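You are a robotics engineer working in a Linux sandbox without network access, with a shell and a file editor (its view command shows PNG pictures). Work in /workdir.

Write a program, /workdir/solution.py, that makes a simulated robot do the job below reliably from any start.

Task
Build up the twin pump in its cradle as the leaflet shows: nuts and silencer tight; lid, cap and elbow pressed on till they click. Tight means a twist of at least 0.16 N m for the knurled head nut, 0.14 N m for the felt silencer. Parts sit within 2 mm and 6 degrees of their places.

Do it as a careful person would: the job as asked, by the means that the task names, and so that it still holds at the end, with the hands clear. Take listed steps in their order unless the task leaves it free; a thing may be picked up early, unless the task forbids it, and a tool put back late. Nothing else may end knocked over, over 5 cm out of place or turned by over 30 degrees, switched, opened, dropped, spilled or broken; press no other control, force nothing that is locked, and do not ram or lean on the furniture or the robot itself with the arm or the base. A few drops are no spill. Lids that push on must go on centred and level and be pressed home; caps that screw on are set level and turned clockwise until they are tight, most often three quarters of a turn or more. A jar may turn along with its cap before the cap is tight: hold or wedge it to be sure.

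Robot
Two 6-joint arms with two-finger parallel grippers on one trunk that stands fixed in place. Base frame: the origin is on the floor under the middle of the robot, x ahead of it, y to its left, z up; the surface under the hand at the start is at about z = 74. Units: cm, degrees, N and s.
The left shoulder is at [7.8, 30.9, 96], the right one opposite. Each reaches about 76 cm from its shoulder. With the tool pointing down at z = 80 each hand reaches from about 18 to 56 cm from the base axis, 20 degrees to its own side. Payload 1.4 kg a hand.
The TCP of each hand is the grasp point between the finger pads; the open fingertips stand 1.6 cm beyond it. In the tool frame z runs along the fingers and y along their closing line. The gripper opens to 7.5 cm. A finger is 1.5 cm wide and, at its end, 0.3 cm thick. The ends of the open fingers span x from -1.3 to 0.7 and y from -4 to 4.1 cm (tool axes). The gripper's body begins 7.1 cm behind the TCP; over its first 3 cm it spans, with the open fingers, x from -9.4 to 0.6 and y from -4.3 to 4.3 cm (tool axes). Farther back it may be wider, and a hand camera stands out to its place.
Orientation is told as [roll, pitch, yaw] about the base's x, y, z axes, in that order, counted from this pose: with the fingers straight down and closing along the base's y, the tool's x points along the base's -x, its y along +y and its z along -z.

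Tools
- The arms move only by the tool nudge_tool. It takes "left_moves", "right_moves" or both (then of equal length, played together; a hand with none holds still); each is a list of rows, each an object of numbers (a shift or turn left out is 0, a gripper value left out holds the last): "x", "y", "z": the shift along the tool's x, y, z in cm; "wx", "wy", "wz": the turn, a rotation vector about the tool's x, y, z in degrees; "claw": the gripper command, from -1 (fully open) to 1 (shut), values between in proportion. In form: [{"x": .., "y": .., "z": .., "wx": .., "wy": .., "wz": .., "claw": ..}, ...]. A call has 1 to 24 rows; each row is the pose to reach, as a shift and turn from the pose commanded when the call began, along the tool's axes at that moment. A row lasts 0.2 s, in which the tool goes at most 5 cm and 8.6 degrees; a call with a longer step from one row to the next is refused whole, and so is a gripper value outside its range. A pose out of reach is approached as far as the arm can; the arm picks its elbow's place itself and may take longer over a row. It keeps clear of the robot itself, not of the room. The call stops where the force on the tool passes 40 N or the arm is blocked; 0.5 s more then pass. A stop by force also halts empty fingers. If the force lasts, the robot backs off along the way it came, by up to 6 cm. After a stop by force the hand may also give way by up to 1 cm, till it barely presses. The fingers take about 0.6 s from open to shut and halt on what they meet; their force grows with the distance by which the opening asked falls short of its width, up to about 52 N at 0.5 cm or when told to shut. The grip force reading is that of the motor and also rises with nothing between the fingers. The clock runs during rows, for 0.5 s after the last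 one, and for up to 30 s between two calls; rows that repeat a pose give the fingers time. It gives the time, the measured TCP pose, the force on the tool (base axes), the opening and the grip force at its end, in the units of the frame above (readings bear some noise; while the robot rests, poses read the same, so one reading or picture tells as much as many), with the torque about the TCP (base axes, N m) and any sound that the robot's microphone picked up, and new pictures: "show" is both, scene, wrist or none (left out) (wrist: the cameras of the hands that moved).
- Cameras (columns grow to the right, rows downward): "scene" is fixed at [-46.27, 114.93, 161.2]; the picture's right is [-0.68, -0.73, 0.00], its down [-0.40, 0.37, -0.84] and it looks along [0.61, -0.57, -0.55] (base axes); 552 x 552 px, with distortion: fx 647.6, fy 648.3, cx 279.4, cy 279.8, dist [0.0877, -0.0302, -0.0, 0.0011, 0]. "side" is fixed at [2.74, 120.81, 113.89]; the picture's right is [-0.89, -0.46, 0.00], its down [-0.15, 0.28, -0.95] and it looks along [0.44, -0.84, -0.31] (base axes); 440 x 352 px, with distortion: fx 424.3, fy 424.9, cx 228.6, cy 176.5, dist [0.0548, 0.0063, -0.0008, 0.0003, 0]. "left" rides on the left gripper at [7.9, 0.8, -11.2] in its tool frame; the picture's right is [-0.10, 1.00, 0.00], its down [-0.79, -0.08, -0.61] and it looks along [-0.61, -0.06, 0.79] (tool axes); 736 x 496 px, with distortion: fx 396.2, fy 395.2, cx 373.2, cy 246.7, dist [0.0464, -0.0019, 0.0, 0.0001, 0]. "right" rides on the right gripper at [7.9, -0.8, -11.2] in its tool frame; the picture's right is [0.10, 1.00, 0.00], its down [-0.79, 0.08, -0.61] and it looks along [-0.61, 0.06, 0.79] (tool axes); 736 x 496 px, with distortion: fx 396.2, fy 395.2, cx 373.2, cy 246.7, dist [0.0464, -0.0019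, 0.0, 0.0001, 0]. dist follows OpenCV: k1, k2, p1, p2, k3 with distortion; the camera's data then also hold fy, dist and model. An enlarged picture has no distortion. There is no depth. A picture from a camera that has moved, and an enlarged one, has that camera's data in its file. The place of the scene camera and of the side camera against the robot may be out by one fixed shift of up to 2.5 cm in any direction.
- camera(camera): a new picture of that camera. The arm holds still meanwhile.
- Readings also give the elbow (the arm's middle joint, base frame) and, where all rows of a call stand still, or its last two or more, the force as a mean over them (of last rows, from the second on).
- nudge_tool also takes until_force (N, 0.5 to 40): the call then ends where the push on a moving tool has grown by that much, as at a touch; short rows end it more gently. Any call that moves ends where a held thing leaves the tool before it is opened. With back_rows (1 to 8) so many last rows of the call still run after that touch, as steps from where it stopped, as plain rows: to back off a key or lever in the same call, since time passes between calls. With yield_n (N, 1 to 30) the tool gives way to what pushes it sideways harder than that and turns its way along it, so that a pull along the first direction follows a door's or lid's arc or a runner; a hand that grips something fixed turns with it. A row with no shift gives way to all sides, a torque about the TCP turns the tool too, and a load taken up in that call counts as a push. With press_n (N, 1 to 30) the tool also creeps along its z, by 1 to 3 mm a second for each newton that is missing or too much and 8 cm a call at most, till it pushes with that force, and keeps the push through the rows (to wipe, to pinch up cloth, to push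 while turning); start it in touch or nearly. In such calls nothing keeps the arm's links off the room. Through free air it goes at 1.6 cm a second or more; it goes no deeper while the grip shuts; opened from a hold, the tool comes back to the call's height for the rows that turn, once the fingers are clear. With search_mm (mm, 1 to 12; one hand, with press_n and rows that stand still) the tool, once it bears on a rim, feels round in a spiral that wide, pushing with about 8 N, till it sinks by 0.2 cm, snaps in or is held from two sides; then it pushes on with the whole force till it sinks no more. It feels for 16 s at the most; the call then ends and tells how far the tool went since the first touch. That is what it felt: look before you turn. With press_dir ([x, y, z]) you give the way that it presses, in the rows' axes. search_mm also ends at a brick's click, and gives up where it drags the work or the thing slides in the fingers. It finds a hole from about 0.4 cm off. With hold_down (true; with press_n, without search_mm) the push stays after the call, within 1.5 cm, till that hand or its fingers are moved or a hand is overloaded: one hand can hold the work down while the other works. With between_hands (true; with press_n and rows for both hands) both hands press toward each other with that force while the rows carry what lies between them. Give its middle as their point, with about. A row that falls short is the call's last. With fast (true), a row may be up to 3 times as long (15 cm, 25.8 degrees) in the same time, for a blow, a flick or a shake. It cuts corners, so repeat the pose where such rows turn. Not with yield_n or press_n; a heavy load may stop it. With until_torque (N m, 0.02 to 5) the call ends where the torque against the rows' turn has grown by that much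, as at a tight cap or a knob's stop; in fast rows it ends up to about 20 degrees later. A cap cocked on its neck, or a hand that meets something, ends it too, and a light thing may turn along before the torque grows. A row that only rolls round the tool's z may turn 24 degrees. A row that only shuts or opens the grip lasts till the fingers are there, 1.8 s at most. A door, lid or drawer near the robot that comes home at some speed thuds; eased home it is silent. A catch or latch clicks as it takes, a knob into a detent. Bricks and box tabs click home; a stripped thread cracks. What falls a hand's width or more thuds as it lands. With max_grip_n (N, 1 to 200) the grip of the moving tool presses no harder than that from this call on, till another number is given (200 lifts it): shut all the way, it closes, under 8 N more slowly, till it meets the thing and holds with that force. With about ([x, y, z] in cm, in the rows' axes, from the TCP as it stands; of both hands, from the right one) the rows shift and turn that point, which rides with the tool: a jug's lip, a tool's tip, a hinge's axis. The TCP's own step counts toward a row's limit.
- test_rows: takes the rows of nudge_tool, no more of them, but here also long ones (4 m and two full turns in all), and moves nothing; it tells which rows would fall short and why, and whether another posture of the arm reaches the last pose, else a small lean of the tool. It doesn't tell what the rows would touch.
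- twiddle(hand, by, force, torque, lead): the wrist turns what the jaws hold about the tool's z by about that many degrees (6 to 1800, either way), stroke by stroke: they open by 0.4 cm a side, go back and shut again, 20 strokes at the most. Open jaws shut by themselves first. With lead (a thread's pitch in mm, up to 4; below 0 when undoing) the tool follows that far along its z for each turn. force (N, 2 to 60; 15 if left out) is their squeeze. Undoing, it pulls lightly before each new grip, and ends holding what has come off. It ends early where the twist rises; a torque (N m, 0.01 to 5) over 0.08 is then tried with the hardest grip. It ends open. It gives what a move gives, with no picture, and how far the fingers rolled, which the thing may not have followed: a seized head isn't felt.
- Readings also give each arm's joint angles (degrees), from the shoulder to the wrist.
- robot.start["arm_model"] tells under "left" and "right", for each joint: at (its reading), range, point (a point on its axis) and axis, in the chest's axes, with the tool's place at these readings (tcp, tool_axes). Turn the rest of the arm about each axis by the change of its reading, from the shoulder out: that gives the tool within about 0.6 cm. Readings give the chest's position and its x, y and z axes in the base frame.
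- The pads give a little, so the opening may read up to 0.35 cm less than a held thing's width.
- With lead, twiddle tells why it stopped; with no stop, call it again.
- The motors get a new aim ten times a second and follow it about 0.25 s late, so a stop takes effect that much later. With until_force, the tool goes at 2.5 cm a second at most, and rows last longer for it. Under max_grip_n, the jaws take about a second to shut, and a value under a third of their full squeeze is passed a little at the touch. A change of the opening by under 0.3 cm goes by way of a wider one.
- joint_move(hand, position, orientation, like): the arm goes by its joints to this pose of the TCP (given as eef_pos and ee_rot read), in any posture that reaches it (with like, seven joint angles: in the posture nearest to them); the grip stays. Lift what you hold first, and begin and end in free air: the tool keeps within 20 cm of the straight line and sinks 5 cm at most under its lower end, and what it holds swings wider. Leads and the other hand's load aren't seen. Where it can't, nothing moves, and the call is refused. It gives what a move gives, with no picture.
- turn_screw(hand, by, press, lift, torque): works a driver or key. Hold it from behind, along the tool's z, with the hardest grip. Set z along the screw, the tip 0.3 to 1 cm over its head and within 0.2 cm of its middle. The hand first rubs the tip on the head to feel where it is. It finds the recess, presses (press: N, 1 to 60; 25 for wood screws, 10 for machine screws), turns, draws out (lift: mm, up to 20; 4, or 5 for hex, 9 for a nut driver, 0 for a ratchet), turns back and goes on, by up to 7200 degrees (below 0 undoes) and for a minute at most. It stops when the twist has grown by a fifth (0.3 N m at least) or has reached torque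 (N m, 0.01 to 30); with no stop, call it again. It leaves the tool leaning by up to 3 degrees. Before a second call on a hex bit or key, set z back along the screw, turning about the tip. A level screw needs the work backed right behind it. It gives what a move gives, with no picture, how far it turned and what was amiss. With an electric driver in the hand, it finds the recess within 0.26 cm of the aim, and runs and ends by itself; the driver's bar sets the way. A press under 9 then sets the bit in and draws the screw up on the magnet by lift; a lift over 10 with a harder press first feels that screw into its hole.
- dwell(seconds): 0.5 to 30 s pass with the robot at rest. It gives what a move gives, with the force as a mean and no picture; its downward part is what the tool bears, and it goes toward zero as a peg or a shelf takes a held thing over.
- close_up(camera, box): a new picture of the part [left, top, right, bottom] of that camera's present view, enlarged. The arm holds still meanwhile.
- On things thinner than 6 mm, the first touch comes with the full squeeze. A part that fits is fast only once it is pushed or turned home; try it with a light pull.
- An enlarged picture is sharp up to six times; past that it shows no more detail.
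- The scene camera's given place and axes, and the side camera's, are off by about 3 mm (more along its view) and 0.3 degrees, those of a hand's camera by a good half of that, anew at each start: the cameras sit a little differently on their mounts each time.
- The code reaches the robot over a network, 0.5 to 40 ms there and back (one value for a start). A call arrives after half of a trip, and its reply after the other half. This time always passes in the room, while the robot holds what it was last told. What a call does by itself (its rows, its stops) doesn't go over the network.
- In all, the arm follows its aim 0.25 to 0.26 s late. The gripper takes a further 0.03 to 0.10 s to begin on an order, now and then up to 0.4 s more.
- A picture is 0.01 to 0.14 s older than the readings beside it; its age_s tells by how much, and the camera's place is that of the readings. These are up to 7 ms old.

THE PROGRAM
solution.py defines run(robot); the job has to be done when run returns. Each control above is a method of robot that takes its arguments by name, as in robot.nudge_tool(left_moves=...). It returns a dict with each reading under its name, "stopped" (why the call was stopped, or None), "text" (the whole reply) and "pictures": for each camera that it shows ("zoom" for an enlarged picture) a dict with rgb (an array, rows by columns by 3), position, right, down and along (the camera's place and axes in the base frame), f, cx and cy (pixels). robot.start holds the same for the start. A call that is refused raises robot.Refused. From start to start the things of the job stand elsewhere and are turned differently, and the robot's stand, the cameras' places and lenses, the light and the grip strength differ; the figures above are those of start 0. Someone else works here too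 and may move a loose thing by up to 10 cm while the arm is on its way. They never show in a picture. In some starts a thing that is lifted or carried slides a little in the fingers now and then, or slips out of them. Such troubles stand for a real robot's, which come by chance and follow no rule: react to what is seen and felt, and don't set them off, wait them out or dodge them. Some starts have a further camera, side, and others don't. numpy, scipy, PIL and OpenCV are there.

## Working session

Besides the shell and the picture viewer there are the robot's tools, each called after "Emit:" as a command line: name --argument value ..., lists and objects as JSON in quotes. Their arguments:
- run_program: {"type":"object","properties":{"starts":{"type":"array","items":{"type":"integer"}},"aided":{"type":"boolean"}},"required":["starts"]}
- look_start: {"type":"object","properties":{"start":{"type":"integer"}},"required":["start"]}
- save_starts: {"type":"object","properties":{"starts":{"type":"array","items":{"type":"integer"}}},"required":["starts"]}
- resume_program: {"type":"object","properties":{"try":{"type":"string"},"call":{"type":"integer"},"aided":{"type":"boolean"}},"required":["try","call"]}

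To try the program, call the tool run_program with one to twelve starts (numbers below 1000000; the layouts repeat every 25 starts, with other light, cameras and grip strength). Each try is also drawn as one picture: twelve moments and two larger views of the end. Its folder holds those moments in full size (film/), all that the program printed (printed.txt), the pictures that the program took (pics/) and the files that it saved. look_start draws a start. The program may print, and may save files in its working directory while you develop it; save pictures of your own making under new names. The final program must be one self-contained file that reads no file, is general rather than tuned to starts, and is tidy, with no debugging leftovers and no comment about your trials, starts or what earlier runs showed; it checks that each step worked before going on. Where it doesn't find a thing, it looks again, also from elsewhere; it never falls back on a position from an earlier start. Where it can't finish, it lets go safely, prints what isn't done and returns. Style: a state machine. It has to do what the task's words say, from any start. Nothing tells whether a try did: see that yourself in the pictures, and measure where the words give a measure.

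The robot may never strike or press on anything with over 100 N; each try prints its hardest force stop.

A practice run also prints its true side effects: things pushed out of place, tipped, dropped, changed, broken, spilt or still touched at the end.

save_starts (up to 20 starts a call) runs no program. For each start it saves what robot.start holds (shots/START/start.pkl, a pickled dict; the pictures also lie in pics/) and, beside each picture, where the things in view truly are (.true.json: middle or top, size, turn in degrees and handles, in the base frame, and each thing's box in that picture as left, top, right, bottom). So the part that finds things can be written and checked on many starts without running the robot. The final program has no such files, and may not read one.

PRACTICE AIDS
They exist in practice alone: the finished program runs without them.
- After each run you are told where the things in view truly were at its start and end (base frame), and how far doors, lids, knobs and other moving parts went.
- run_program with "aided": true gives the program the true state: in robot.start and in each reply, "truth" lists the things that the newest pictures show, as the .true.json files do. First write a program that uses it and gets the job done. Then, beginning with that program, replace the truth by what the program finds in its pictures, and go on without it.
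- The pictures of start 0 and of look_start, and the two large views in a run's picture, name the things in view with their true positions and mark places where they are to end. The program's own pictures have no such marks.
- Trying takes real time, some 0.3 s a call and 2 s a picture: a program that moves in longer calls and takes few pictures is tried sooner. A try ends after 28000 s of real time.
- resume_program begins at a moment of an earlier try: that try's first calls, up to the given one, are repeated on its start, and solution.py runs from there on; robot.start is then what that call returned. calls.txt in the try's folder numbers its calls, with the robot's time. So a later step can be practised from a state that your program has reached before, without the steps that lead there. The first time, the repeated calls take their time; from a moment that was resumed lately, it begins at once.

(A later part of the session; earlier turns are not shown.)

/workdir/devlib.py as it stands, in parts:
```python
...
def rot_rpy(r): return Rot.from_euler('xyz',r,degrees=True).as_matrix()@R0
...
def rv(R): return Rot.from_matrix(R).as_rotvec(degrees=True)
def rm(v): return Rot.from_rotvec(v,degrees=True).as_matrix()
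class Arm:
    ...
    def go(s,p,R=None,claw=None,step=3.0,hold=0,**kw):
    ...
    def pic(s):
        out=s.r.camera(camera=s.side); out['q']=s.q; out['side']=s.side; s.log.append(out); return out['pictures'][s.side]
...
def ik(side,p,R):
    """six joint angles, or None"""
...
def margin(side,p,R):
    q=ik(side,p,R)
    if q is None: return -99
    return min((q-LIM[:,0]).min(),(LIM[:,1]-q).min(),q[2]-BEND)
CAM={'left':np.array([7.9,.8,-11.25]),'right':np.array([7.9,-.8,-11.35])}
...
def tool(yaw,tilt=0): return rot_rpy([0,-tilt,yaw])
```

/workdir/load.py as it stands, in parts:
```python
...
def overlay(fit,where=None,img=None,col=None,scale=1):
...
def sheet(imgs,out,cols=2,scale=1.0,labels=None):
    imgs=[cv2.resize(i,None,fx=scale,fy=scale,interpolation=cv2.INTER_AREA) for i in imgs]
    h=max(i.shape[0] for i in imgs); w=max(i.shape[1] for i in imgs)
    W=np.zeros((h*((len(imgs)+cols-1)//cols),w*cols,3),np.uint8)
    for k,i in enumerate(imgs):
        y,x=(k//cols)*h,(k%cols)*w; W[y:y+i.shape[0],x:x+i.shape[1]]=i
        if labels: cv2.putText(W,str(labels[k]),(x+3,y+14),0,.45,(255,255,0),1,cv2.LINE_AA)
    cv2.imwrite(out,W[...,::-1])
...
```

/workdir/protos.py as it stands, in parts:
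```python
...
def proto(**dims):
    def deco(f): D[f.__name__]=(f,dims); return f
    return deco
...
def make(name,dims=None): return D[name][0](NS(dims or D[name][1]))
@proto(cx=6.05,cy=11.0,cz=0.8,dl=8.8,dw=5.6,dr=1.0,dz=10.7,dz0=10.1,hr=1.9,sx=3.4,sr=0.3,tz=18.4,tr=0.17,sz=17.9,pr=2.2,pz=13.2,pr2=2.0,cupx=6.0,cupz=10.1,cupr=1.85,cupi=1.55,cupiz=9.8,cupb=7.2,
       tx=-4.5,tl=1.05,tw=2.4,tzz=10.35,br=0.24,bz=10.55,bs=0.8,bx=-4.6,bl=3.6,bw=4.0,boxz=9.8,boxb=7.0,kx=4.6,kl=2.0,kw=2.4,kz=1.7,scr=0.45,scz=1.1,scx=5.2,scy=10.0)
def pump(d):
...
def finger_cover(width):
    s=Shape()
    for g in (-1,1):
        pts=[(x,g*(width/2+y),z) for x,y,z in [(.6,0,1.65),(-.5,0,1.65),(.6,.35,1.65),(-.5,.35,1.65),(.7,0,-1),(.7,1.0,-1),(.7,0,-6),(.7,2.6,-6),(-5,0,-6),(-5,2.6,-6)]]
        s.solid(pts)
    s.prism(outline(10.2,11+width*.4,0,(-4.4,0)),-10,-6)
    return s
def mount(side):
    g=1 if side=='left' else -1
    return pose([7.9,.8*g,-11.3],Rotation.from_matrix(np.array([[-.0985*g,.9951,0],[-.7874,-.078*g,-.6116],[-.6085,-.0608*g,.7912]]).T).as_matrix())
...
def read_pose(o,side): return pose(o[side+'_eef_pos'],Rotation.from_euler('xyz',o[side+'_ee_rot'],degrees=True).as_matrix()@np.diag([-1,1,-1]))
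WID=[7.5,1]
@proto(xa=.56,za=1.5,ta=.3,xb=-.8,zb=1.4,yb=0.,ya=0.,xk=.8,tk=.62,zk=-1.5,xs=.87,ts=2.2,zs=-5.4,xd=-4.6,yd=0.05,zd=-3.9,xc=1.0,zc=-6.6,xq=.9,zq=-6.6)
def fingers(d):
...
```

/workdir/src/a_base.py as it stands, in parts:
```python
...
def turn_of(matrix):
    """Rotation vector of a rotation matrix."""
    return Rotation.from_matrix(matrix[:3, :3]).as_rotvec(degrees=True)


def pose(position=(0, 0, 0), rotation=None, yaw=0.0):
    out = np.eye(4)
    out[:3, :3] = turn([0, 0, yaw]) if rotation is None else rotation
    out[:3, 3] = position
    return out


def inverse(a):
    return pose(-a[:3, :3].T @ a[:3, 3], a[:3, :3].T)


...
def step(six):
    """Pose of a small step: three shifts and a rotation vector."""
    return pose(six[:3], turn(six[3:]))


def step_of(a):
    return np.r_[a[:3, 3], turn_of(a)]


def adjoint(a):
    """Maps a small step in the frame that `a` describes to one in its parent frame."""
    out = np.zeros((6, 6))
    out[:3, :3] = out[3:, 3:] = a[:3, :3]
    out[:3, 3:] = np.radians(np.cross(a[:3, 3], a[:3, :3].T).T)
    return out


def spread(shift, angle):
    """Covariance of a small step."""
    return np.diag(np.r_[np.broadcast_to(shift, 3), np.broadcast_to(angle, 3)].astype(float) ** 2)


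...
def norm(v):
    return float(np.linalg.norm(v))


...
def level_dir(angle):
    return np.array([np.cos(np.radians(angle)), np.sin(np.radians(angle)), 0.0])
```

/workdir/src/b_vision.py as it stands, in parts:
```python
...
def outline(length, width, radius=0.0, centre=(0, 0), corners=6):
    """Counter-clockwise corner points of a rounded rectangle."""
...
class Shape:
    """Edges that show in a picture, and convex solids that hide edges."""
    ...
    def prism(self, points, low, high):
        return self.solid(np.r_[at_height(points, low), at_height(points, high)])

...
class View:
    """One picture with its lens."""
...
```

```bash
cd /workdir && cat tools/mont.py && python3 tools/mont.py /tmp/m1.png 4 0.5 runs/006_start2/pics/*zoom.png
```

```text
#!/usr/bin/env python3
"""mont.py out cols [scale] files..."""
import sys
from PIL import Image, ImageDraw
out=sys.argv[1]; cols=int(sys.argv[2]); a=sys.argv[3:]
sc=1.0
try: sc=float(a[0]); a=a[1:]
except: pass
ims=[Image.open(f).convert('RGB') for f in a]
ims=[i.resize((int(i.width*sc),int(i.height*sc)),Image.LANCZOS) for i in ims]
w=max(i.width for i in ims);h=max(i.height for i in ims)
W=Image.new('RGB',(w*cols,h*((len(ims)+cols-1)//cols)))
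for k,i in enumerate(ims):
    W.paste(i,((k%cols)*w,(k//cols)*h)); ImageDraw.Draw(W).text(((k%cols)*w+3,(k//cols)*h+3),a[k].split('/')[-1],fill=(255,255,0))
W.save(out)
```

View /tmp/m1.png

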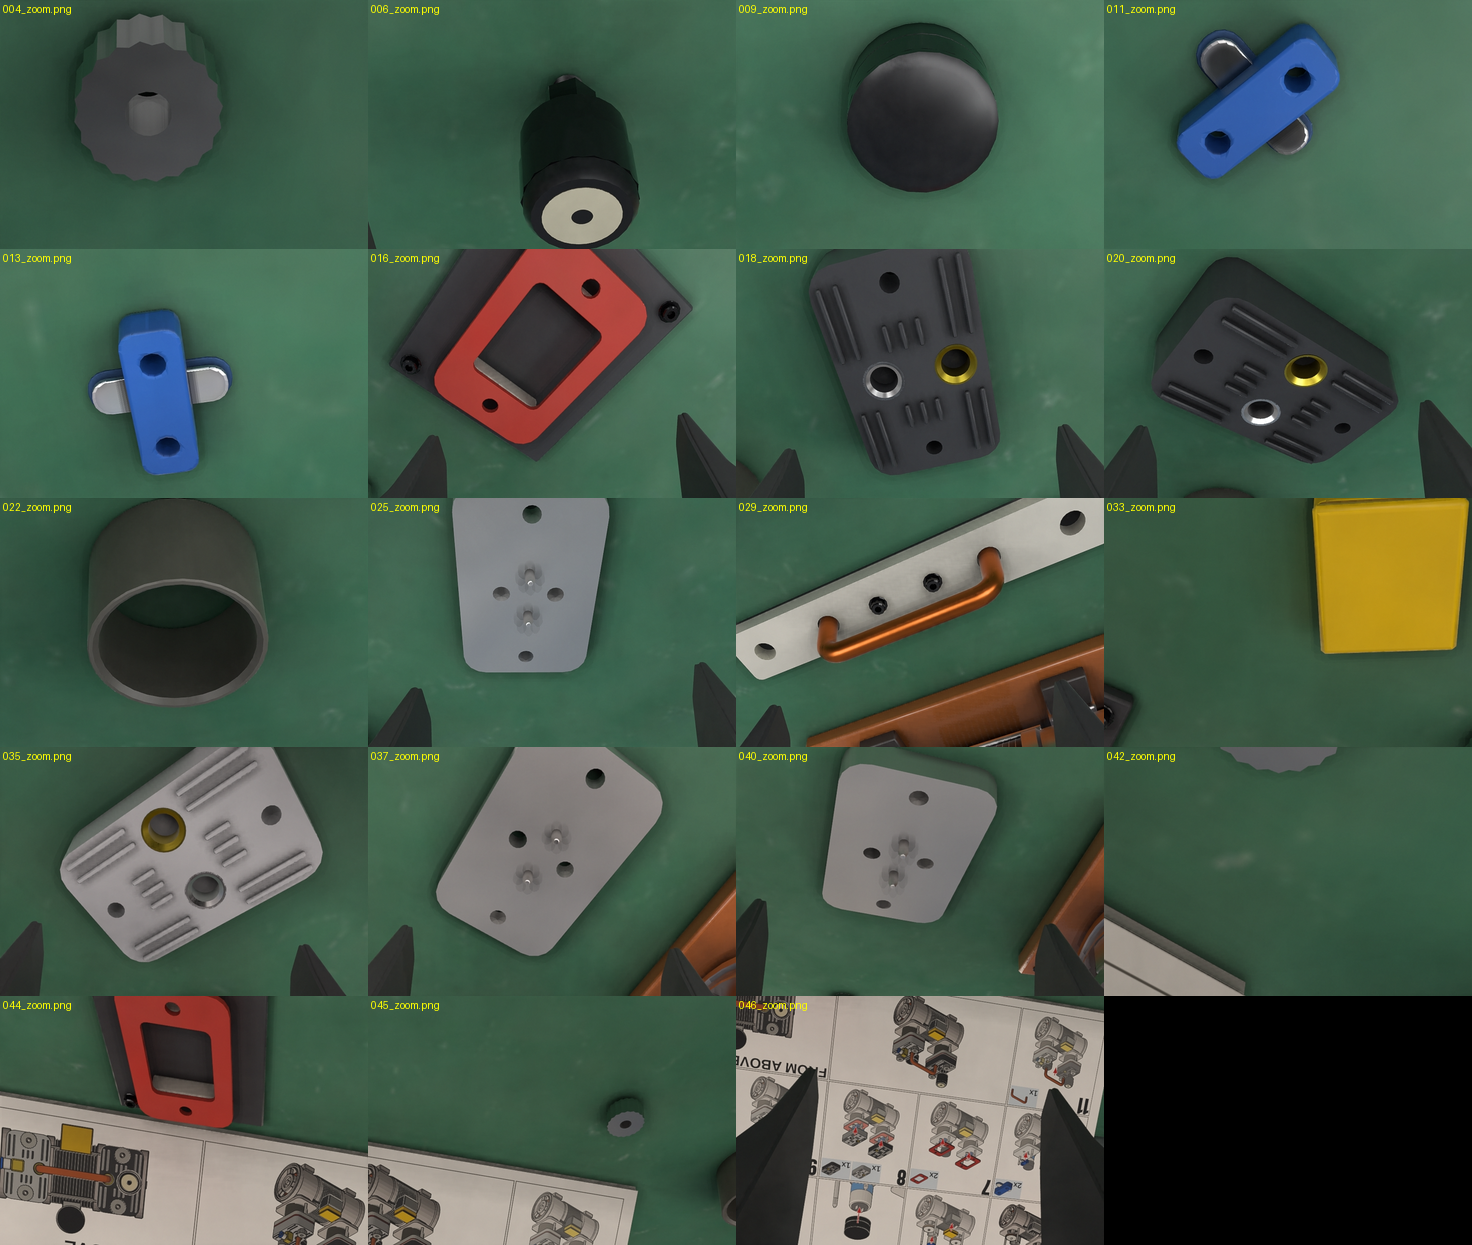

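```bash
cd /workdir && cat devlib.py > solution.py && cat >> solution.py <<'EOF'
def run(robot):
    log=[]
    things={}
    def note(t):
        for x in (t['things'] if isinstance(t,dict) else t):
            things[(x['name'],tuple(np.round(x['centre'],0)))]=x
    note(robot.start['truth'])
    for box in ([0,180,280,460],[150,250,430,530],[270,130,550,410],[130,130,410,410]):
        o=robot.close_up(camera='scene',box=box)
        if 'truth' in o: note(o['truth'])
    pipe=[x for x in things.values() if 'pipe' in x['name']][0]
    C=np.array([pipe['centre'][0]+14,pipe['centre'][1],74.])
    rng=np.random.default_rng(1)
    side='left' if C[1]>0 else 'right'
    A=Arm(robot,side,log)
    A.go(np.r_[A.p[:2],102],tool(0,10),step=4.5)
    n=0
    while n<34:
        yaw=rng.uniform(-100,100); tilt=rng.uniform(-5,30); roll=rng.uniform(-10,10)
        p=C+[rng.uniform(-8,14),rng.uniform(-14,14),rng.uniform(23,29)]
        az=np.degrees(np.arctan2(p[1]-(30 if side=='left' else -30),p[0]-6))
        R=rm([0,0,az])@rot_rpy([roll,-tilt,0])@rm([0,0,-(yaw-az)])
        if margin(side,p,R)<6: continue
        if np.linalg.norm(rv(A.cR.T@R))>100: continue
        cam=p+R@CAM[side]; look=R@np.array([-.61,0,.79]); d=C+[0,0,10]-cam
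        v=R.T@d/np.linalg.norm(d); ang=np.degrees(np.arctan2(-v[0],v[2]))
        if abs(v[1])>.3 or not 20<ang<52: continue
        ok=all(margin(side,A.cp+(p-A.cp)*a,A.cR@rm(rv(A.cR.T@R)*a))>2 for a in np.linspace(0,1,8))
        if not ok: continue
        A.go(p,R,step=4.5,hold=1)
        A.pic(); log[-1]['read']=A.last; log[-1]['cmd']=(p,R); n+=1
        if 'truth' in log[-1]: note(log[-1]['truth'])
    pickle.dump((C,log,things),open('log.pkl','wb'))
    print(sorted(set(k[0] for k in things)))
EOF
```

```text
(no output)
```

Emit:
run_program --starts '[1,2,4,17]' --aided true

```text
start 1: the program ran to its end; ended at 72 s after 73 calls; force stops 0; side effects: none; picture: runs/009_start1/film.png
truly, at the start (base frame, cm): twin cylinder sleeve middle [27.2, 52.3, 75.6], turned -96.0 degrees; pegged valve plate middle [42.8, 60.3, 74.8], turned -50.0 degrees; reed valve middle [55.3, 63.8, 74.4], turned -93.0 degrees; head gasket middle [40.5, 73.0, 75.8], turned -90.0 degrees; black intake head middle [64.3, 55.6, 75.1], turned -94.0 degrees; twin cylinder sleeve middle [49.2, 8.7, 75.6], turned 58.0 degrees; pegged valve plate middle [39.0, 11.7, 74.8], turned 13.0 degrees; reed valve middle [61.7, 20.9, 74.4], turned -109.0 degrees; head gasket middle [57.0, -11.0, 75.8], turned -90.0 degrees; silver outlet head middle [31.5, -6.4, 75.1], turned -24.0 degrees; copper link pipe middle [29.0, 31.0, 76.4], turned -90.0 degrees; twin pump capacitor middle [28.1, 73.3, 77.6], turned -70.0 degrees; knurled head nut middle [53.8, 37.4, 74.7], turned 66.0 degrees; knurled head nut middle [54.7, 70.2, 74.7], turned 128.0 degrees; knurled head nut middle [43.2, -24.8, 74.7], turned -86.0 degrees; knurled head nut middle [52.1, -21.6, 74.7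], turned 115.0 degrees
truly, at the end (base frame, cm): twin cylinder sleeve middle [27.2, 52.3, 75.6], turned -96.0 degrees; pegged valve plate middle [42.8, 60.3, 74.8], turned -50.0 degrees; reed valve middle [55.3, 63.8, 74.4], turned -93.0 degrees; head gasket middle [40.5, 73.0, 75.8], turned -90.0 degrees; black intake head middle [64.3, 55.6, 75.1], turned -94.0 degrees; twin cylinder sleeve middle [49.2, 8.7, 75.6], turned 58.0 degrees; pegged valve plate middle [39.0, 11.7, 74.8], turned 13.0 degrees; reed valve middle [61.7, 20.9, 74.4], turned -109.0 degrees; head gasket middle [57.0, -11.0, 75.8], turned -90.0 degrees; silver outlet head middle [31.5, -6.4, 75.1], turned -24.0 degrees; copper link pipe middle [29.0, 31.0, 76.4], turned -90.0 degrees; twin pump capacitor middle [28.1, 73.3, 77.6], turned -70.0 degrees; knurled head nut middle [53.8, 37.4, 74.7], turned 66.0 degrees; knurled head nut middle [54.7, 70.2, 74.7], turned 128.0 degrees; knurled head nut middle [43.2, -24.8, 74.7], turned -86.0 degrees; knurled head nut middle [52.1, -21.6, 74.7], turned 115.0 degrees
['black intake head', 'copper link pipe', 'head gasket', 'knurled head nut', 'pegged valve plate', 'reed valve', 'silver outlet head', 'twin cylinder sleeve', 'twin pump capacitor']

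start 2: the program ran to its end; ended at 64 s after 73 calls; force stops 0; side effects: none; picture: runs/009_start2/film.png
truly, at the start (base frame, cm): twin cylinder sleeve middle [60.2, 43.5, 75.6], turned 71.0 degrees; pegged valve plate middle [61.8, 26.3, 74.8], turned 43.0 degrees; reed valve middle [24.1, 63.9, 74.4], turned 94.0 degrees; head gasket middle [40.5, 63.0, 75.8], turned -90.0 degrees; black intake head middle [49.4, 49.6, 75.1], turned 129.0 degrees; twin cylinder sleeve middle [60.7, 11.4, 75.6], turned -19.0 degrees; pegged valve plate middle [41.0, 2.5, 74.8], turned -96.0 degrees; reed valve middle [26.6, 7.2, 74.4], turned 57.0 degrees; head gasket middle [57.0, -21.0, 75.8], turned -90.0 degrees; silver outlet head middle [26.8, -19.9, 75.1], turned 62.0 degrees; copper link pipe middle [29.0, 21.0, 76.4], turned -90.0 degrees; twin pump capacitor middle [63.1, 62.2, 77.6], turned 97.0 degrees; knurled head nut middle [31.8, 34.2, 74.7], turned 147.0 degrees; knurled head nut middle [54.1, 60.6, 74.7], turned 68.0 degrees; knurled head nut middle [57.6, 0.5, 74.7], turned -123.0 degrees; knurled head nut middle [47.7, -6.4, 74.7], turned 75.0 degrees
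truly, at the end (base frame, cm): twin cylinder sleeve middle [60.2, 43.5, 75.6], turned 71.0 degrees; pegged valve plate middle [61.8, 26.3, 74.8], turned 43.0 degrees; reed valve middle [24.1, 63.9, 74.4], turned 94.0 degrees; head gasket middle [40.5, 63.0, 75.8], turned -90.0 degrees; black intake head middle [49.4, 49.6, 75.1], turned 129.0 degrees; twin cylinder sleeve middle [60.7, 11.4, 75.6], turned -19.0 degrees; pegged valve plate middle [41.0, 2.5, 74.8], turned -96.0 degrees; reed valve middle [26.6, 7.2, 74.4], turned 57.0 degrees; head gasket middle [57.0, -21.0, 75.8], turned -90.0 degrees; silver outlet head middle [26.8, -19.9, 75.1], turned 62.0 degrees; copper link pipe middle [29.0, 21.0, 76.4], turned -90.0 degrees; twin pump capacitor middle [63.1, 62.2, 77.6], turned 97.0 degrees; knurled head nut middle [31.8, 34.2, 74.7], turned 147.0 degrees; knurled head nut middle [54.1, 60.6, 74.7], turned 68.0 degrees; knurled head nut middle [57.6, 0.5, 74.7], turned -123.0 degrees; knurled head nut middle [47.7, -6.4, 74.7], turned 75.0 degrees
['black intake head', 'copper link pipe', 'head gasket', 'knurled head nut', 'pegged valve plate', 'reed valve', 'silver outlet head', 'twin cylinder sleeve', 'twin pump capacitor']

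start 4: the program ran to its end; ended at 62 s after 73 calls; force stops 0; side effects: none; picture: runs/009_start4/film.png
truly, at the start (base frame, cm): twin cylinder sleeve middle [50.2, 72.6, 75.6], turned -46.0 degrees; pegged valve plate middle [42.4, 39.4, 74.8], turned -164.0 degrees; reed valve middle [52.4, 34.9, 74.4], turned -16.0 degrees; head gasket middle [40.6, 62.9, 75.8], turned -88.0 degrees; black intake head middle [56.7, 62.6, 75.1], turned 93.0 degrees; twin cylinder sleeve middle [40.1, 3.4, 75.6], turned -1.0 degrees; pegged valve plate middle [48.9, 3.6, 74.8], turned -95.0 degrees; reed valve middle [24.9, -18.3, 74.4], turned -35.0 degrees; head gasket middle [57.0, -21.0, 75.8], turned -90.0 degrees; silver outlet head middle [49.9, -9.3, 75.1], turned -41.0 degrees; copper link pipe middle [29.0, 21.0, 76.4], turned -90.0 degrees; twin pump capacitor middle [38.2, 54.2, 77.6], turned 82.0 degrees; knurled head nut middle [64.0, 28.9, 74.7], turned 43.0 degrees; knurled head nut middle [30.9, 36.8, 74.7], turned 120.0 degrees; knurled head nut middle [64.6, -2.6, 74.7], turned 93.0 degrees; knurled head nut middle [61.8, 23.5, 74.7], turned -139.0 degrees
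truly, at the end (base frame, cm): twin cylinder sleeve middle [50.2, 72.6, 75.6], turned -46.0 degrees; pegged valve plate middle [42.4, 39.4, 74.8], turned -164.0 degrees; reed valve middle [52.4, 34.9, 74.4], turned -16.0 degrees; head gasket middle [40.6, 62.9, 75.8], turned -88.0 degrees; black intake head middle [56.7, 62.6, 75.1], turned 93.0 degrees; twin cylinder sleeve middle [40.1, 3.4, 75.6], turned -1.0 degrees; pegged valve plate middle [48.9, 3.6, 74.8], turned -95.0 degrees; reed valve middle [24.9, -18.3, 74.4], turned -35.0 degrees; head gasket middle [57.0, -21.0, 75.8], turned -90.0 degrees; silver outlet head middle [49.9, -9.3, 75.1], turned -41.0 degrees; copper link pipe middle [29.0, 21.0, 76.4], turned -90.0 degrees; twin pump capacitor middle [38.2, 54.2, 77.6], turned 82.0 degrees; knurled head nut middle [64.0, 28.9, 74.7], turned 43.0 degrees; knurled head nut middle [30.9, 36.8, 74.7], turned 120.0 degrees; knurled head nut middle [64.6, -2.6, 74.7], turned 93.0 degrees; knurled head nut middle [61.8, 23.5, 74.7], turned -139.0 degrees
['black intake head', 'copper link pipe', 'head gasket', 'knurled head nut', 'pegged valve plate', 'reed valve', 'silver outlet head', 'twin cylinder sleeve', 'twin pump capacitor']

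start 17: the program ran to its end; ended at 69 s after 73 calls; force stops 0; side effects: none; picture: runs/009_start17/film.png
truly, at the start (base frame, cm): twin cylinder sleeve middle [25.5, -8.5, 75.6], turned -124.0 degrees; pegged valve plate middle [43.2, -8.8, 74.8], turned -43.0 degrees; reed valve middle [52.5, 2.6, 74.4], turned 48.0 degrees; head gasket middle [40.5, 13.0, 75.8], turned -90.0 degrees; black intake head middle [50.4, 24.3, 75.1], turned 64.0 degrees; twin cylinder sleeve middle [50.3, -45.7, 75.6], turned 86.0 degrees; pegged valve plate middle [59.4, -55.3, 74.8], turned -140.0 degrees; reed valve middle [43.1, -51.6, 74.4], turned 120.0 degrees; head gasket middle [57.0, -71.0, 75.8], turned -90.0 degrees; silver outlet head middle [24.2, -63.4, 75.1], turned 162.0 degrees; copper link pipe middle [29.0, -29.0, 76.4], turned -90.0 degrees; twin pump capacitor middle [58.3, -23.7, 77.6], turned 39.0 degrees; knurled head nut middle [61.3, 17.2, 74.7], turned -61.0 degrees; knurled head nut middle [32.8, -11.1, 74.7], turned 137.0 degrees; knurled head nut middle [48.1, -57.7, 74.7], turned 170.0 degrees; knurled head nut middle [53.8, -82.9, 74.7], turned 149.0 degrees
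truly, at the end (base frame, cm): twin cylinder sleeve middle [25.5, -8.5, 75.6], turned -124.0 degrees; pegged valve plate middle [43.2, -8.8, 74.8], turned -43.0 degrees; reed valve middle [52.5, 2.6, 74.4], turned 48.0 degrees; head gasket middle [40.5, 13.0, 75.8], turned -90.0 degrees; black intake head middle [50.4, 24.3, 75.1], turned 64.0 degrees; twin cylinder sleeve middle [50.3, -45.7, 75.6], turned 86.0 degrees; pegged valve plate middle [59.4, -55.3, 74.8], turned -140.0 degrees; reed valve middle [43.1, -51.6, 74.4], turned 120.0 degrees; head gasket middle [57.0, -71.0, 75.8], turned -90.0 degrees; silver outlet head middle [24.2, -63.4, 75.1], turned 162.0 degrees; copper link pipe middle [29.0, -29.0, 76.4], turned -90.0 degrees; twin pump capacitor middle [58.3, -23.7, 77.6], turned 39.0 degrees; knurled head nut middle [61.3, 17.2, 74.7], turned -61.0 degrees; knurled head nut middle [32.8, -11.1, 74.7], turned 137.0 degrees; knurled head nut middle [48.1, -57.7, 74.7], turned 170.0 degrees; knurled head nut middle [53.8, -82.9, 74.7], turned 149.0 degrees
['black intake head', 'copper link pipe', 'head gasket', 'knurled head nut', 'pegged valve plate', 'reed valve', 'silver outlet head', 'twin cylinder sleeve', 'twin pump capacitor']
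```

```bash
cd /workdir && python3 - <<'EOF'
s=open('protos.py').read()
s=s.replace("@proto(xa=.56,za=1.5,ta=.3,xb=-.8,zb=1.4,yb=0.,ya=0.,xk=.8,tk=.62,zk=-1.5,xs=.87,ts=2.2,zs=-5.4,xd=-4.6,yd=0.05,zd=-3.9,xc=1.0,zc=-6.6,xq=.9,zq=-6.6)",
"@proto(xa=.587,za=1.479,ta=.296,xb=-.777,zb=1.32,yb=-.012,ya=-.012,xk=.649,tk=.722,zk=-1.274,xs=.719,ts=2.325,zs=-5.353,xd=-4.743,yd=0.096,zd=-3.788,xc=1.145,zc=-6.574,xq=1.119,zq=-6.756)")
s=s.replace("""@proto(cx=6.05,cy=11.0,cz=0.8,dl=8.8,dw=5.6,dr=1.0,dz=10.7,dz0=10.1,hr=1.9,sx=3.4,sr=0.3,tz=18.4,tr=0.17,sz=17.9,pr=2.2,pz=13.2,pr2=2.0,cupx=6.0,cupz=10.1,cupr=1.85,cupi=1.55,cupiz=9.8,cupb=7.2,
       tx=-4.5,tl=1.05,tw=2.4,tzz=10.35,br=0.24,bz=10.55,bs=0.8,bx=-4.6,bl=3.6,bw=4.0,boxz=9.8,boxb=7.0,kx=4.6,kl=2.0,kw=2.4,kz=1.7,scr=0.45,scz=1.1,scx=5.2,scy=10.0)""",
"""@proto(cx=6.2,cy=11.0,cz=0.8,dl=8.8,dw=5.6,dr=1.0,dz=10.7,dz0=10.1,hr=1.87,sx=3.4,sr=0.295,tz=18.3,tr=0.165,sz=17.9,pr=2.2,pz=13.27,pr2=2.0,cupx=6.0,cupz=10.05,cupr=1.83,cupi=1.55,cupiz=9.8,cupb=7.2,
       tx=-4.5,tl=1.03,tw=2.41,tzz=10.37,br=0.22,bz=10.5,bs=0.8,bx=-4.5,bl=3.6,bw=4.0,boxz=9.85,boxb=7.0,kx=4.21,kl=2.43,kw=2.58,kz=1.71,scr=0.46,scz=1.0,scx=5.19,scy=10.0)""")
s=s.replace("""[(.6,0,1.65),(-.5,0,1.65),(.6,.35,1.65),(-.5,.35,1.65),(.7,0,-1),(.7,1.0,-1),(.7,0,-6),(.7,2.6,-6),(-5,0,-6),(-5,2.6,-6)]""","""[(.6,0,1.55),(-.8,0,1.4),(.6,.33,1.55),(-.8,.33,1.4),(.72,0,-6),(.72,2.4,-5.4),(-4.8,0,-3.8),(-5,0,-6),(-5,2.4,-6)]""")
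s=s.replace("s.prism(outline(10.2,11+width*.4,0,(-4.4,0)),-10,-6)","s.prism(outline(10.6,11+width*.4,0,(-4.1,0)),-10,-6.5)")
open('protos.py','w').write(s)
EOF
mkdir -p scratch && cat > scratch/em1.py <<'EOF'
from protos import *
import sys
for st in map(int,sys.argv[1:]):
    C,log,things=pickle.load(open('runs/009_start%d/log.pkl'%st,'rb'))
    P=make('pump'); out=[]; imgs=[]
    pics=[o for o in log if 'read' in o]; side=pics[0]['side']
    WID[0]=pics[0]['read'][side+'_width']; WID[1]=1 if side=='left' else -1
    F=make('fingers'); ms=[]
    for o in pics[:8]:
        v=View(o['pictures'][side])
        f=Fit(v,F,inverse(mount(side)),adjoint(mount(side))@spread(.12,.25)@adjoint(mount(side)).T).run(2,500); ms.append((f.score,step_of(inverse(mount(side))@inverse(f.pose))))
    M=mount(side)@step(np.median([m[1] for m in ms],0)); print(st,side,np.round([m[0] for m in ms],2),np.median([m[1] for m in ms],0))
    cov=Shape().add(finger_cover(WID[0]),inverse(M))
    for o in pics:
        v=View(o['pictures'][side]); T=read_pose(o['read'],side); cam=T@M; g=inverse(cam)@pose(C)
        A=adjoint(inverse(pose(C))@T); doubt=A@spread(.5,3)@A.T
        f=Fit(v,P,g,doubt,cov).run(4,2500)
        true=pose(C)@inverse(f.pose)@inverse(M)
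        out.append(dict(q=np.array(o['read'][side+'_joint angles']),read=T,true=true,score=f.score,count=f.count,info=f.info,cmd=o['cmd'],fit=f.pose,force=o['read'][side+'_wrist_force']))
        imgs.append(overlay(f))
    print(np.round([o['score'] for o in out],2))
    pickle.dump((side,C,M,out),open('scratch/em_%d.pkl'%st,'wb'))
    sheet(imgs[:12],'/tmp/em%d.png'%st,4,.5)
EOF
(./py scratch/em1.py 1 2 & ./py scratch/em1.py 4 17; wait)
```

```text
1 left [0.97 0.92 0.94 0.95 0.95 0.94 0.92 0.94] [-0.23 -0.02 -0.08  0.13 -0.18  0.14]
[0.83 0.88 0.86 0.87 0.85 0.87 0.85 0.88 0.89 0.86 0.86 0.89 0.85 0.87 0.87 0.88 0.84 0.85 0.85 0.85 0.86 0.87 0.86 0.86 0.86 0.86 0.88 0.88 0.85 0.86 0.87 0.87 0.88
 0.85]
2 left [0.91 0.97 0.95 0.96 0.9  0.91 0.94 0.96] [-0.    0.07  0.12 -0.17  0.    0.  ]
[0.88 0.87 0.84 0.84 0.87 0.87 0.86 0.86 0.84 0.85 0.85 0.84 0.88 0.83 0.84 0.86 0.86 0.85 0.85 0.86 0.86 0.89 0.85 0.88 0.85 0.88 0.85 0.87 0.86 0.88 0.88 0.87 0.84
 0.86]
4 left [0.97 0.98 0.94 0.97 0.93 0.93 0.95 0.92] [ 0.07  0.07  0.12 -0.09  0.02 -0.18]
[0.88 0.87 0.84 0.86 0.85 0.88 0.86 0.9  0.85 0.84 0.86 0.86 0.86 0.84 0.84 0.85 0.86 0.82 0.86 0.86 0.87 0.89 0.86 0.89 0.85 0.89 0.87 0.87 0.86 0.88 0.87 0.87 0.89
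 0.87]
17 right [0.89 0.93 0.94 0.97 0.96 0.95 0.92 0.91] [ 0.02  0.09  0.16 -0.05  0.03 -0.07]
[0.86 0.88 0.87 0.84 0.85 0.87 0.85 0.86 0.88 0.85 0.88 0.87 0.88 0.85 0.87 0.88 0.89 0.85 0.89 0.85 0.87 0.88 0.86 0.87 0.86 0.86 0.86 0.86 0.87 0.85 0.86 0.85 0.88
 0.84]
```

```bash
cd /workdir && cat > scratch/em2.py <<'EOF'
from protos import *
import devlib as dl
def chain(side,q):
    """points and axes of the six joints, tool pose"""
    s=1 if side=='right' else -1
    q=np.array(q,float); az=s*q[0]; er=level_dir(az); et=level_dir(az+90)
    d=lambda a: er*np.sin(np.radians(a))+UP*np.cos(np.radians(a))
    p1=np.array([6,-30*s,96.]); p2=p1+2*er; p3=p2+dl.L1*d(q[1]); p4=p3+dl.L2*d(q[1]+q[2]-dl.BEND); ph=q[1]+q[2]+q[3]
    p5=p4+dl.L3*d(ph); sw=np.radians(s*(90-q[4])); z=d(ph)*np.cos(sw)+et*np.sin(sw); x0=d(ph+90); y0=np.cross(z,x0)
    r=np.radians(s*q[5]); x=x0*np.cos(r)+y0*np.sin(r)
    T=pose(p5+dl.L4*z+dl.OFF*x,np.c_[x,np.cross(z,x),z])
    return np.array([p1,p2,p3,p4,p5,p5]),np.array([s*UP,et,et,et,-s*np.cross(d(ph),et)*1,s*z]),T
if __name__=='__main__':
  for st in (1,2,4,17):
    side,C,M,out=pickle.load(open('scratch/em_%d.pkl'%st,'rb'))
    print('start',st)
    rows=[]
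    for o in out:
        qr=dl.ik(side,o['read'][:3,3],o['read'][:3,:3]); qt=dl.ik(side,o['true'][:3,3],o['true'][:3,:3]); qc=dl.ik(side,*o['cmd'])
        rows.append(np.r_[qr,qt-qr,qc-qr,o['true'][:3,3]-o['read'][:3,3],turn_of(o['true'][:3,:3]@o['read'][:3,:3].T)])
    rows=np.array(rows)
    if st in (1,):
        for r in rows: print(' '.join('%5.0f'%v for v in r[:6]),'|',' '.join('%5.2f'%v for v in r[6:12]),'|',' '.join('%5.2f'%v for v in r[12:18]),'|',' '.join('%5.2f'%v for v in r[18:]))
    print('mean',rows[:,6:].mean(0)); print('sd  ',rows[:,6:].std(0))
    o=out[0]; print(step_of(inverse(chain(side,dl.ik(side,o['read'][:3,3],o['read'][:3,:3]))[2])@o['read']))
EOF
./py scratch/em2.py
```

```text
start 1
    5    -1    98    62    87    98 |  0.57  0.58  0.15  0.18  0.99 -2.64 |  0.43  0.49  0.33 -0.33  0.72  0.52 | -0.26 -0.07 -0.60  1.91  0.62 -2.70
    4    11    89    79    87    43 |  0.64 -0.17  1.09 -0.78  0.89 -2.39 |  0.21  0.48 -0.32  0.24  0.46 -0.68 | -0.27  0.09 -0.45  0.94 -0.02 -3.00
   -0     5    93    80    85    99 |  0.89  0.39  0.52 -0.36  0.95 -2.64 | -0.14 -0.65  0.27  0.22 -0.43  0.38 | -0.30 -0.23 -0.52  1.04  0.33 -3.49
  -13    -2   111    57    79    72 |  0.99  0.24  0.79 -0.45  0.78 -2.41 | -0.36 -0.52  0.17 -0.22 -0.82 -0.37 | -0.37 -0.34 -0.63  1.26  0.44 -3.11
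    4    18    77    79    93    34 |  0.59 -0.00  0.73 -0.34  0.93 -2.55 |  0.26  0.74 -0.76  0.75  0.77 -0.60 | -0.24  0.10 -0.33  1.20  0.47 -3.04
    1    17    88    70   100   -19 |  0.85 -0.19  1.16 -0.83  0.65 -2.56 | -0.36 -0.92  0.48 -0.40  0.47 -0.68 | -0.03 -0.12 -0.31  0.88  0.58 -3.30
   -3     0    98    74    84    76 |  0.71  0.22  0.68 -0.32  1.04 -2.53 |  0.32 -0.75  0.61 -0.56 -0.50  0.43 | -0.34 -0.03 -0.55  1.35  0.39 -3.08
    5    -4   103    64    85    65 |  0.87  0.11  1.07 -0.69  1.38 -2.37 |  0.25 -0.98  0.71 -0.58  0.68 -0.52 | -0.31  0.04 -0.74  2.03  0.10 -2.73
   -4    24    70    80    95   -29 |  0.78 -0.21  0.95 -0.57  0.52 -2.73 | -0.60  0.40  0.05 -0.07  0.39 -0.88 |  0.06 -0.17 -0.22  0.79  0.45 -3.43
   -0    13    87    73    94    64 |  0.60  0.35  0.41 -0.06  0.91 -2.61 |  0.24 -0.69  0.27 -0.34 -0.34  0.37 | -0.32  0.01 -0.43  1.19  0.88 -3.09
    7     3   106    45    98    67 |  0.54  0.27  0.68 -0.23  0.94 -2.71 |  0.26 -0.53  0.18 -0.39  0.59  0.30 | -0.38  0.06 -0.63  2.12  0.87 -2.56
   -4    24    74    77    96   -37 |  0.74 -0.09  0.82 -0.46  0.40 -2.76 | -0.57  0.39 -0.33  0.54  0.57 -0.68 |  0.08 -0.19 -0.23  0.64  0.61 -3.43
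  -17    11    83    77    85   -57 |  0.52 -0.14  1.38 -0.91  0.22 -2.76 | -0.25 -0.96  0.67  0.61 -0.76 -0.61 |  0.12 -0.10 -0.51  0.60  0.26 -3.21
  -10     7    90    70    99   -81 |  0.24  0.04  0.98 -0.52  0.02 -2.77 |  0.31 -1.03  0.66 -0.46  0.52 -0.55 |  0.12 -0.09 -0.44  0.48  1.02 -2.90
    5    13    85    74    96    14 |  0.58 -0.31  1.22 -0.68  1.12 -2.62 |  0.29 -0.23  1.08 -0.77 -0.57  0.54 | -0.22  0.22 -0.33  1.51  0.37 -3.01
  -15     2    98    73    94  -104 |  0.46 -0.12  1.26 -0.80 -0.17 -3.05 | -0.38 -0.77  0.32 -0.32 -0.69 -0.67 |  0.20 -0.33 -0.52  0.04  0.60 -3.51
  -15     9    98    57    91  -102 |  0.45  0.01  1.10 -0.67  0.10 -2.79 |  0.16  0.44 -0.26 -0.58 -0.55  0.51 |  0.11 -0.30 -0.48  0.68  0.70 -3.11
  -16    26    71    80    82  -105 |  0.59 -0.19  1.07 -0.62  0.20 -2.71 | -0.31  0.76 -0.61  0.45 -0.57 -0.57 |  0.18 -0.39 -0.34  0.34 -0.02 -3.26
   -8     1   109    55    97  -100 |  0.46  0.24  0.86 -0.61  0.22 -2.68 |  0.41 -0.86  1.00 -0.70  0.69  0.34 |  0.14 -0.24 -0.47  0.79  0.94 -2.96
    3    -0   106    55   103   -84 |  0.45  0.12  0.88 -0.59  0.54 -2.78 |  0.08 -0.44 -0.98  0.69  0.54  0.31 |  0.11 -0.11 -0.35  1.42  1.00 -2.84
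   -6    14    87    72    85   -57 |  0.74 -0.11  0.78 -0.49  0.69 -2.73 | -0.32  0.63 -0.69  0.51 -0.66  0.35 |  0.10 -0.12 -0.25  1.00  0.04 -3.36
    3    15    85    81    85   -18 |  0.52 -0.47  1.44 -1.36  0.90 -2.66 |  0.19  0.28 -0.36  0.36  0.28  0.30 |  0.06  0.18 -0.41  0.85 -0.65 -3.18
    6    18    83    66    87    30 |  0.55  0.19  0.49 -0.20  1.03 -2.65 |  0.21  0.72 -0.07 -0.22  0.67  0.16 | -0.20  0.14 -0.41  1.62  0.22 -2.91
   12    13    88    70    88   102 |  0.59  0.60  0.04  0.13  1.16 -2.53 |  0.46 -0.51 -0.06  0.78 -0.20  0.85 | -0.27 -0.03 -0.52  1.62  0.38 -2.93
    4    13    88    70    80     4 |  0.84  0.03  0.81 -0.53  1.07 -2.65 | -0.13 -0.43 -0.54  0.37 -0.55 -0.32 | -0.13  0.04 -0.45  1.47 -0.23 -3.24
  -14    10    88    75    86   -73 |  0.54 -0.08  1.11 -0.68  0.03 -2.91 | -0.46 -1.29  0.68 -0.27  0.51 -0.49 |  0.16 -0.22 -0.44  0.33  0.24 -3.42
   16    14    86    74    97    50 |  0.71 -0.06  1.02 -0.63  1.31 -2.50 |  0.33  0.70 -1.31  1.11  0.80  0.57 | -0.26  0.18 -0.45  1.72  0.16 -3.01
   13    -7   113    58    91   110 |  1.02  0.39  0.66 -0.37  1.38 -2.56 |  0.31 -0.94  0.75 -0.69 -0.43  0.65 | -0.37 -0.14 -0.67  2.14  0.26 -3.11
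   -2     1   100    55    76    63 |  0.92  0.05  0.81 -0.37  1.18 -2.64 | -0.31  0.55 -0.73  0.52 -0.77 -0.65 | -0.35 -0.16 -0.68  2.13 -0.03 -2.79
    1    15    87    65    95    71 |  0.52  0.36  0.22  0.12  0.75 -2.63 |  0.20  1.03 -1.04  0.76  0.75  0.36 | -0.33 -0.04 -0.41  1.30  0.94 -2.92
   11     5   100    56    94    81 |  0.57  0.58  0.33 -0.09  1.30 -2.66 | -0.16 -0.80  0.99 -0.89 -0.60 -0.04 | -0.26  0.11 -0.66  2.26  0.59 -2.66
   14     7    89    76    93    87 |  0.68  0.44  0.32 -0.05  1.31 -2.48 |  0.23  0.76 -0.84  0.47 -0.52  0.32 | -0.26  0.07 -0.49  1.80  0.45 -2.95
   12     8    94    75    84    86 |  0.80  0.51  0.29 -0.20  1.24 -2.61 | -0.51  0.55  0.19 -0.27 -0.66 -0.76 | -0.29 -0.01 -0.54  1.42  0.04 -3.33
  -10    14    90    78    81    84 |  0.84  0.33  0.26 -0.10  0.77 -2.63 | -0.18  0.82 -0.91  0.68 -0.69 -0.16 | -0.31 -0.29 -0.37  0.66  0.21 -3.46
mean [ 0.66  0.11  0.78 -0.44  0.79 -2.64  0.   -0.11 -0.01  0.03 -0.03 -0.06 -0.14 -0.07 -0.46  1.22  0.39 -3.09]
sd   [0.17 0.27 0.36 0.33 0.43 0.14 0.32 0.71 0.65 0.55 0.6  0.52 0.2  0.16 0.13 0.58 0.37 0.25]
[-0.  0. -0. -0.  0.  0.]
start 2
mean [ 1.03 -1.95  2.88 -2.87  2.46  2.82 -0.01 -0.21  0.16 -0.05 -0.02 -0.12 -0.02 -0.02 -0.17  1.25 -2.38  2.18]
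sd   [0.28 0.21 0.43 0.32 0.32 0.26 0.28 0.77 0.71 0.49 0.55 0.55 0.15 0.16 0.14 0.46 0.53 0.22]
[ 0. -0.  0. -0. -0.  0.]
start 4
mean [-0.47  2.17 -1.5   2.04 -0.23 -1.   -0.04 -0.1  -0.06  0.06 -0.12 -0.16 -0.05  0.28 -0.66  0.56  2.56 -0.55]
sd   [0.27 0.28 0.6  0.44 0.42 0.21 0.38 0.68 0.61 0.72 0.56 0.5  0.08 0.26 0.17 0.8  0.26 0.16]
[ 0. -0.  0. -0.  0. -0.]
start 17
mean [-1.69  1.94 -1.3   1.7  -2.88  2.35 -0.05 -0.12  0.08 -0.16  0.04 -0.04 -0.1  -0.1  -0.56  3.13  2.32 -3.6 ]
sd   [0.25 0.35 0.62 0.45 0.3  0.21 0.2  0.66 0.6  0.6  0.6  0.41 0.19 0.25 0.28 0.72 0.6  0.37]
[0. 0. 0. 0. 0. 0.]
```

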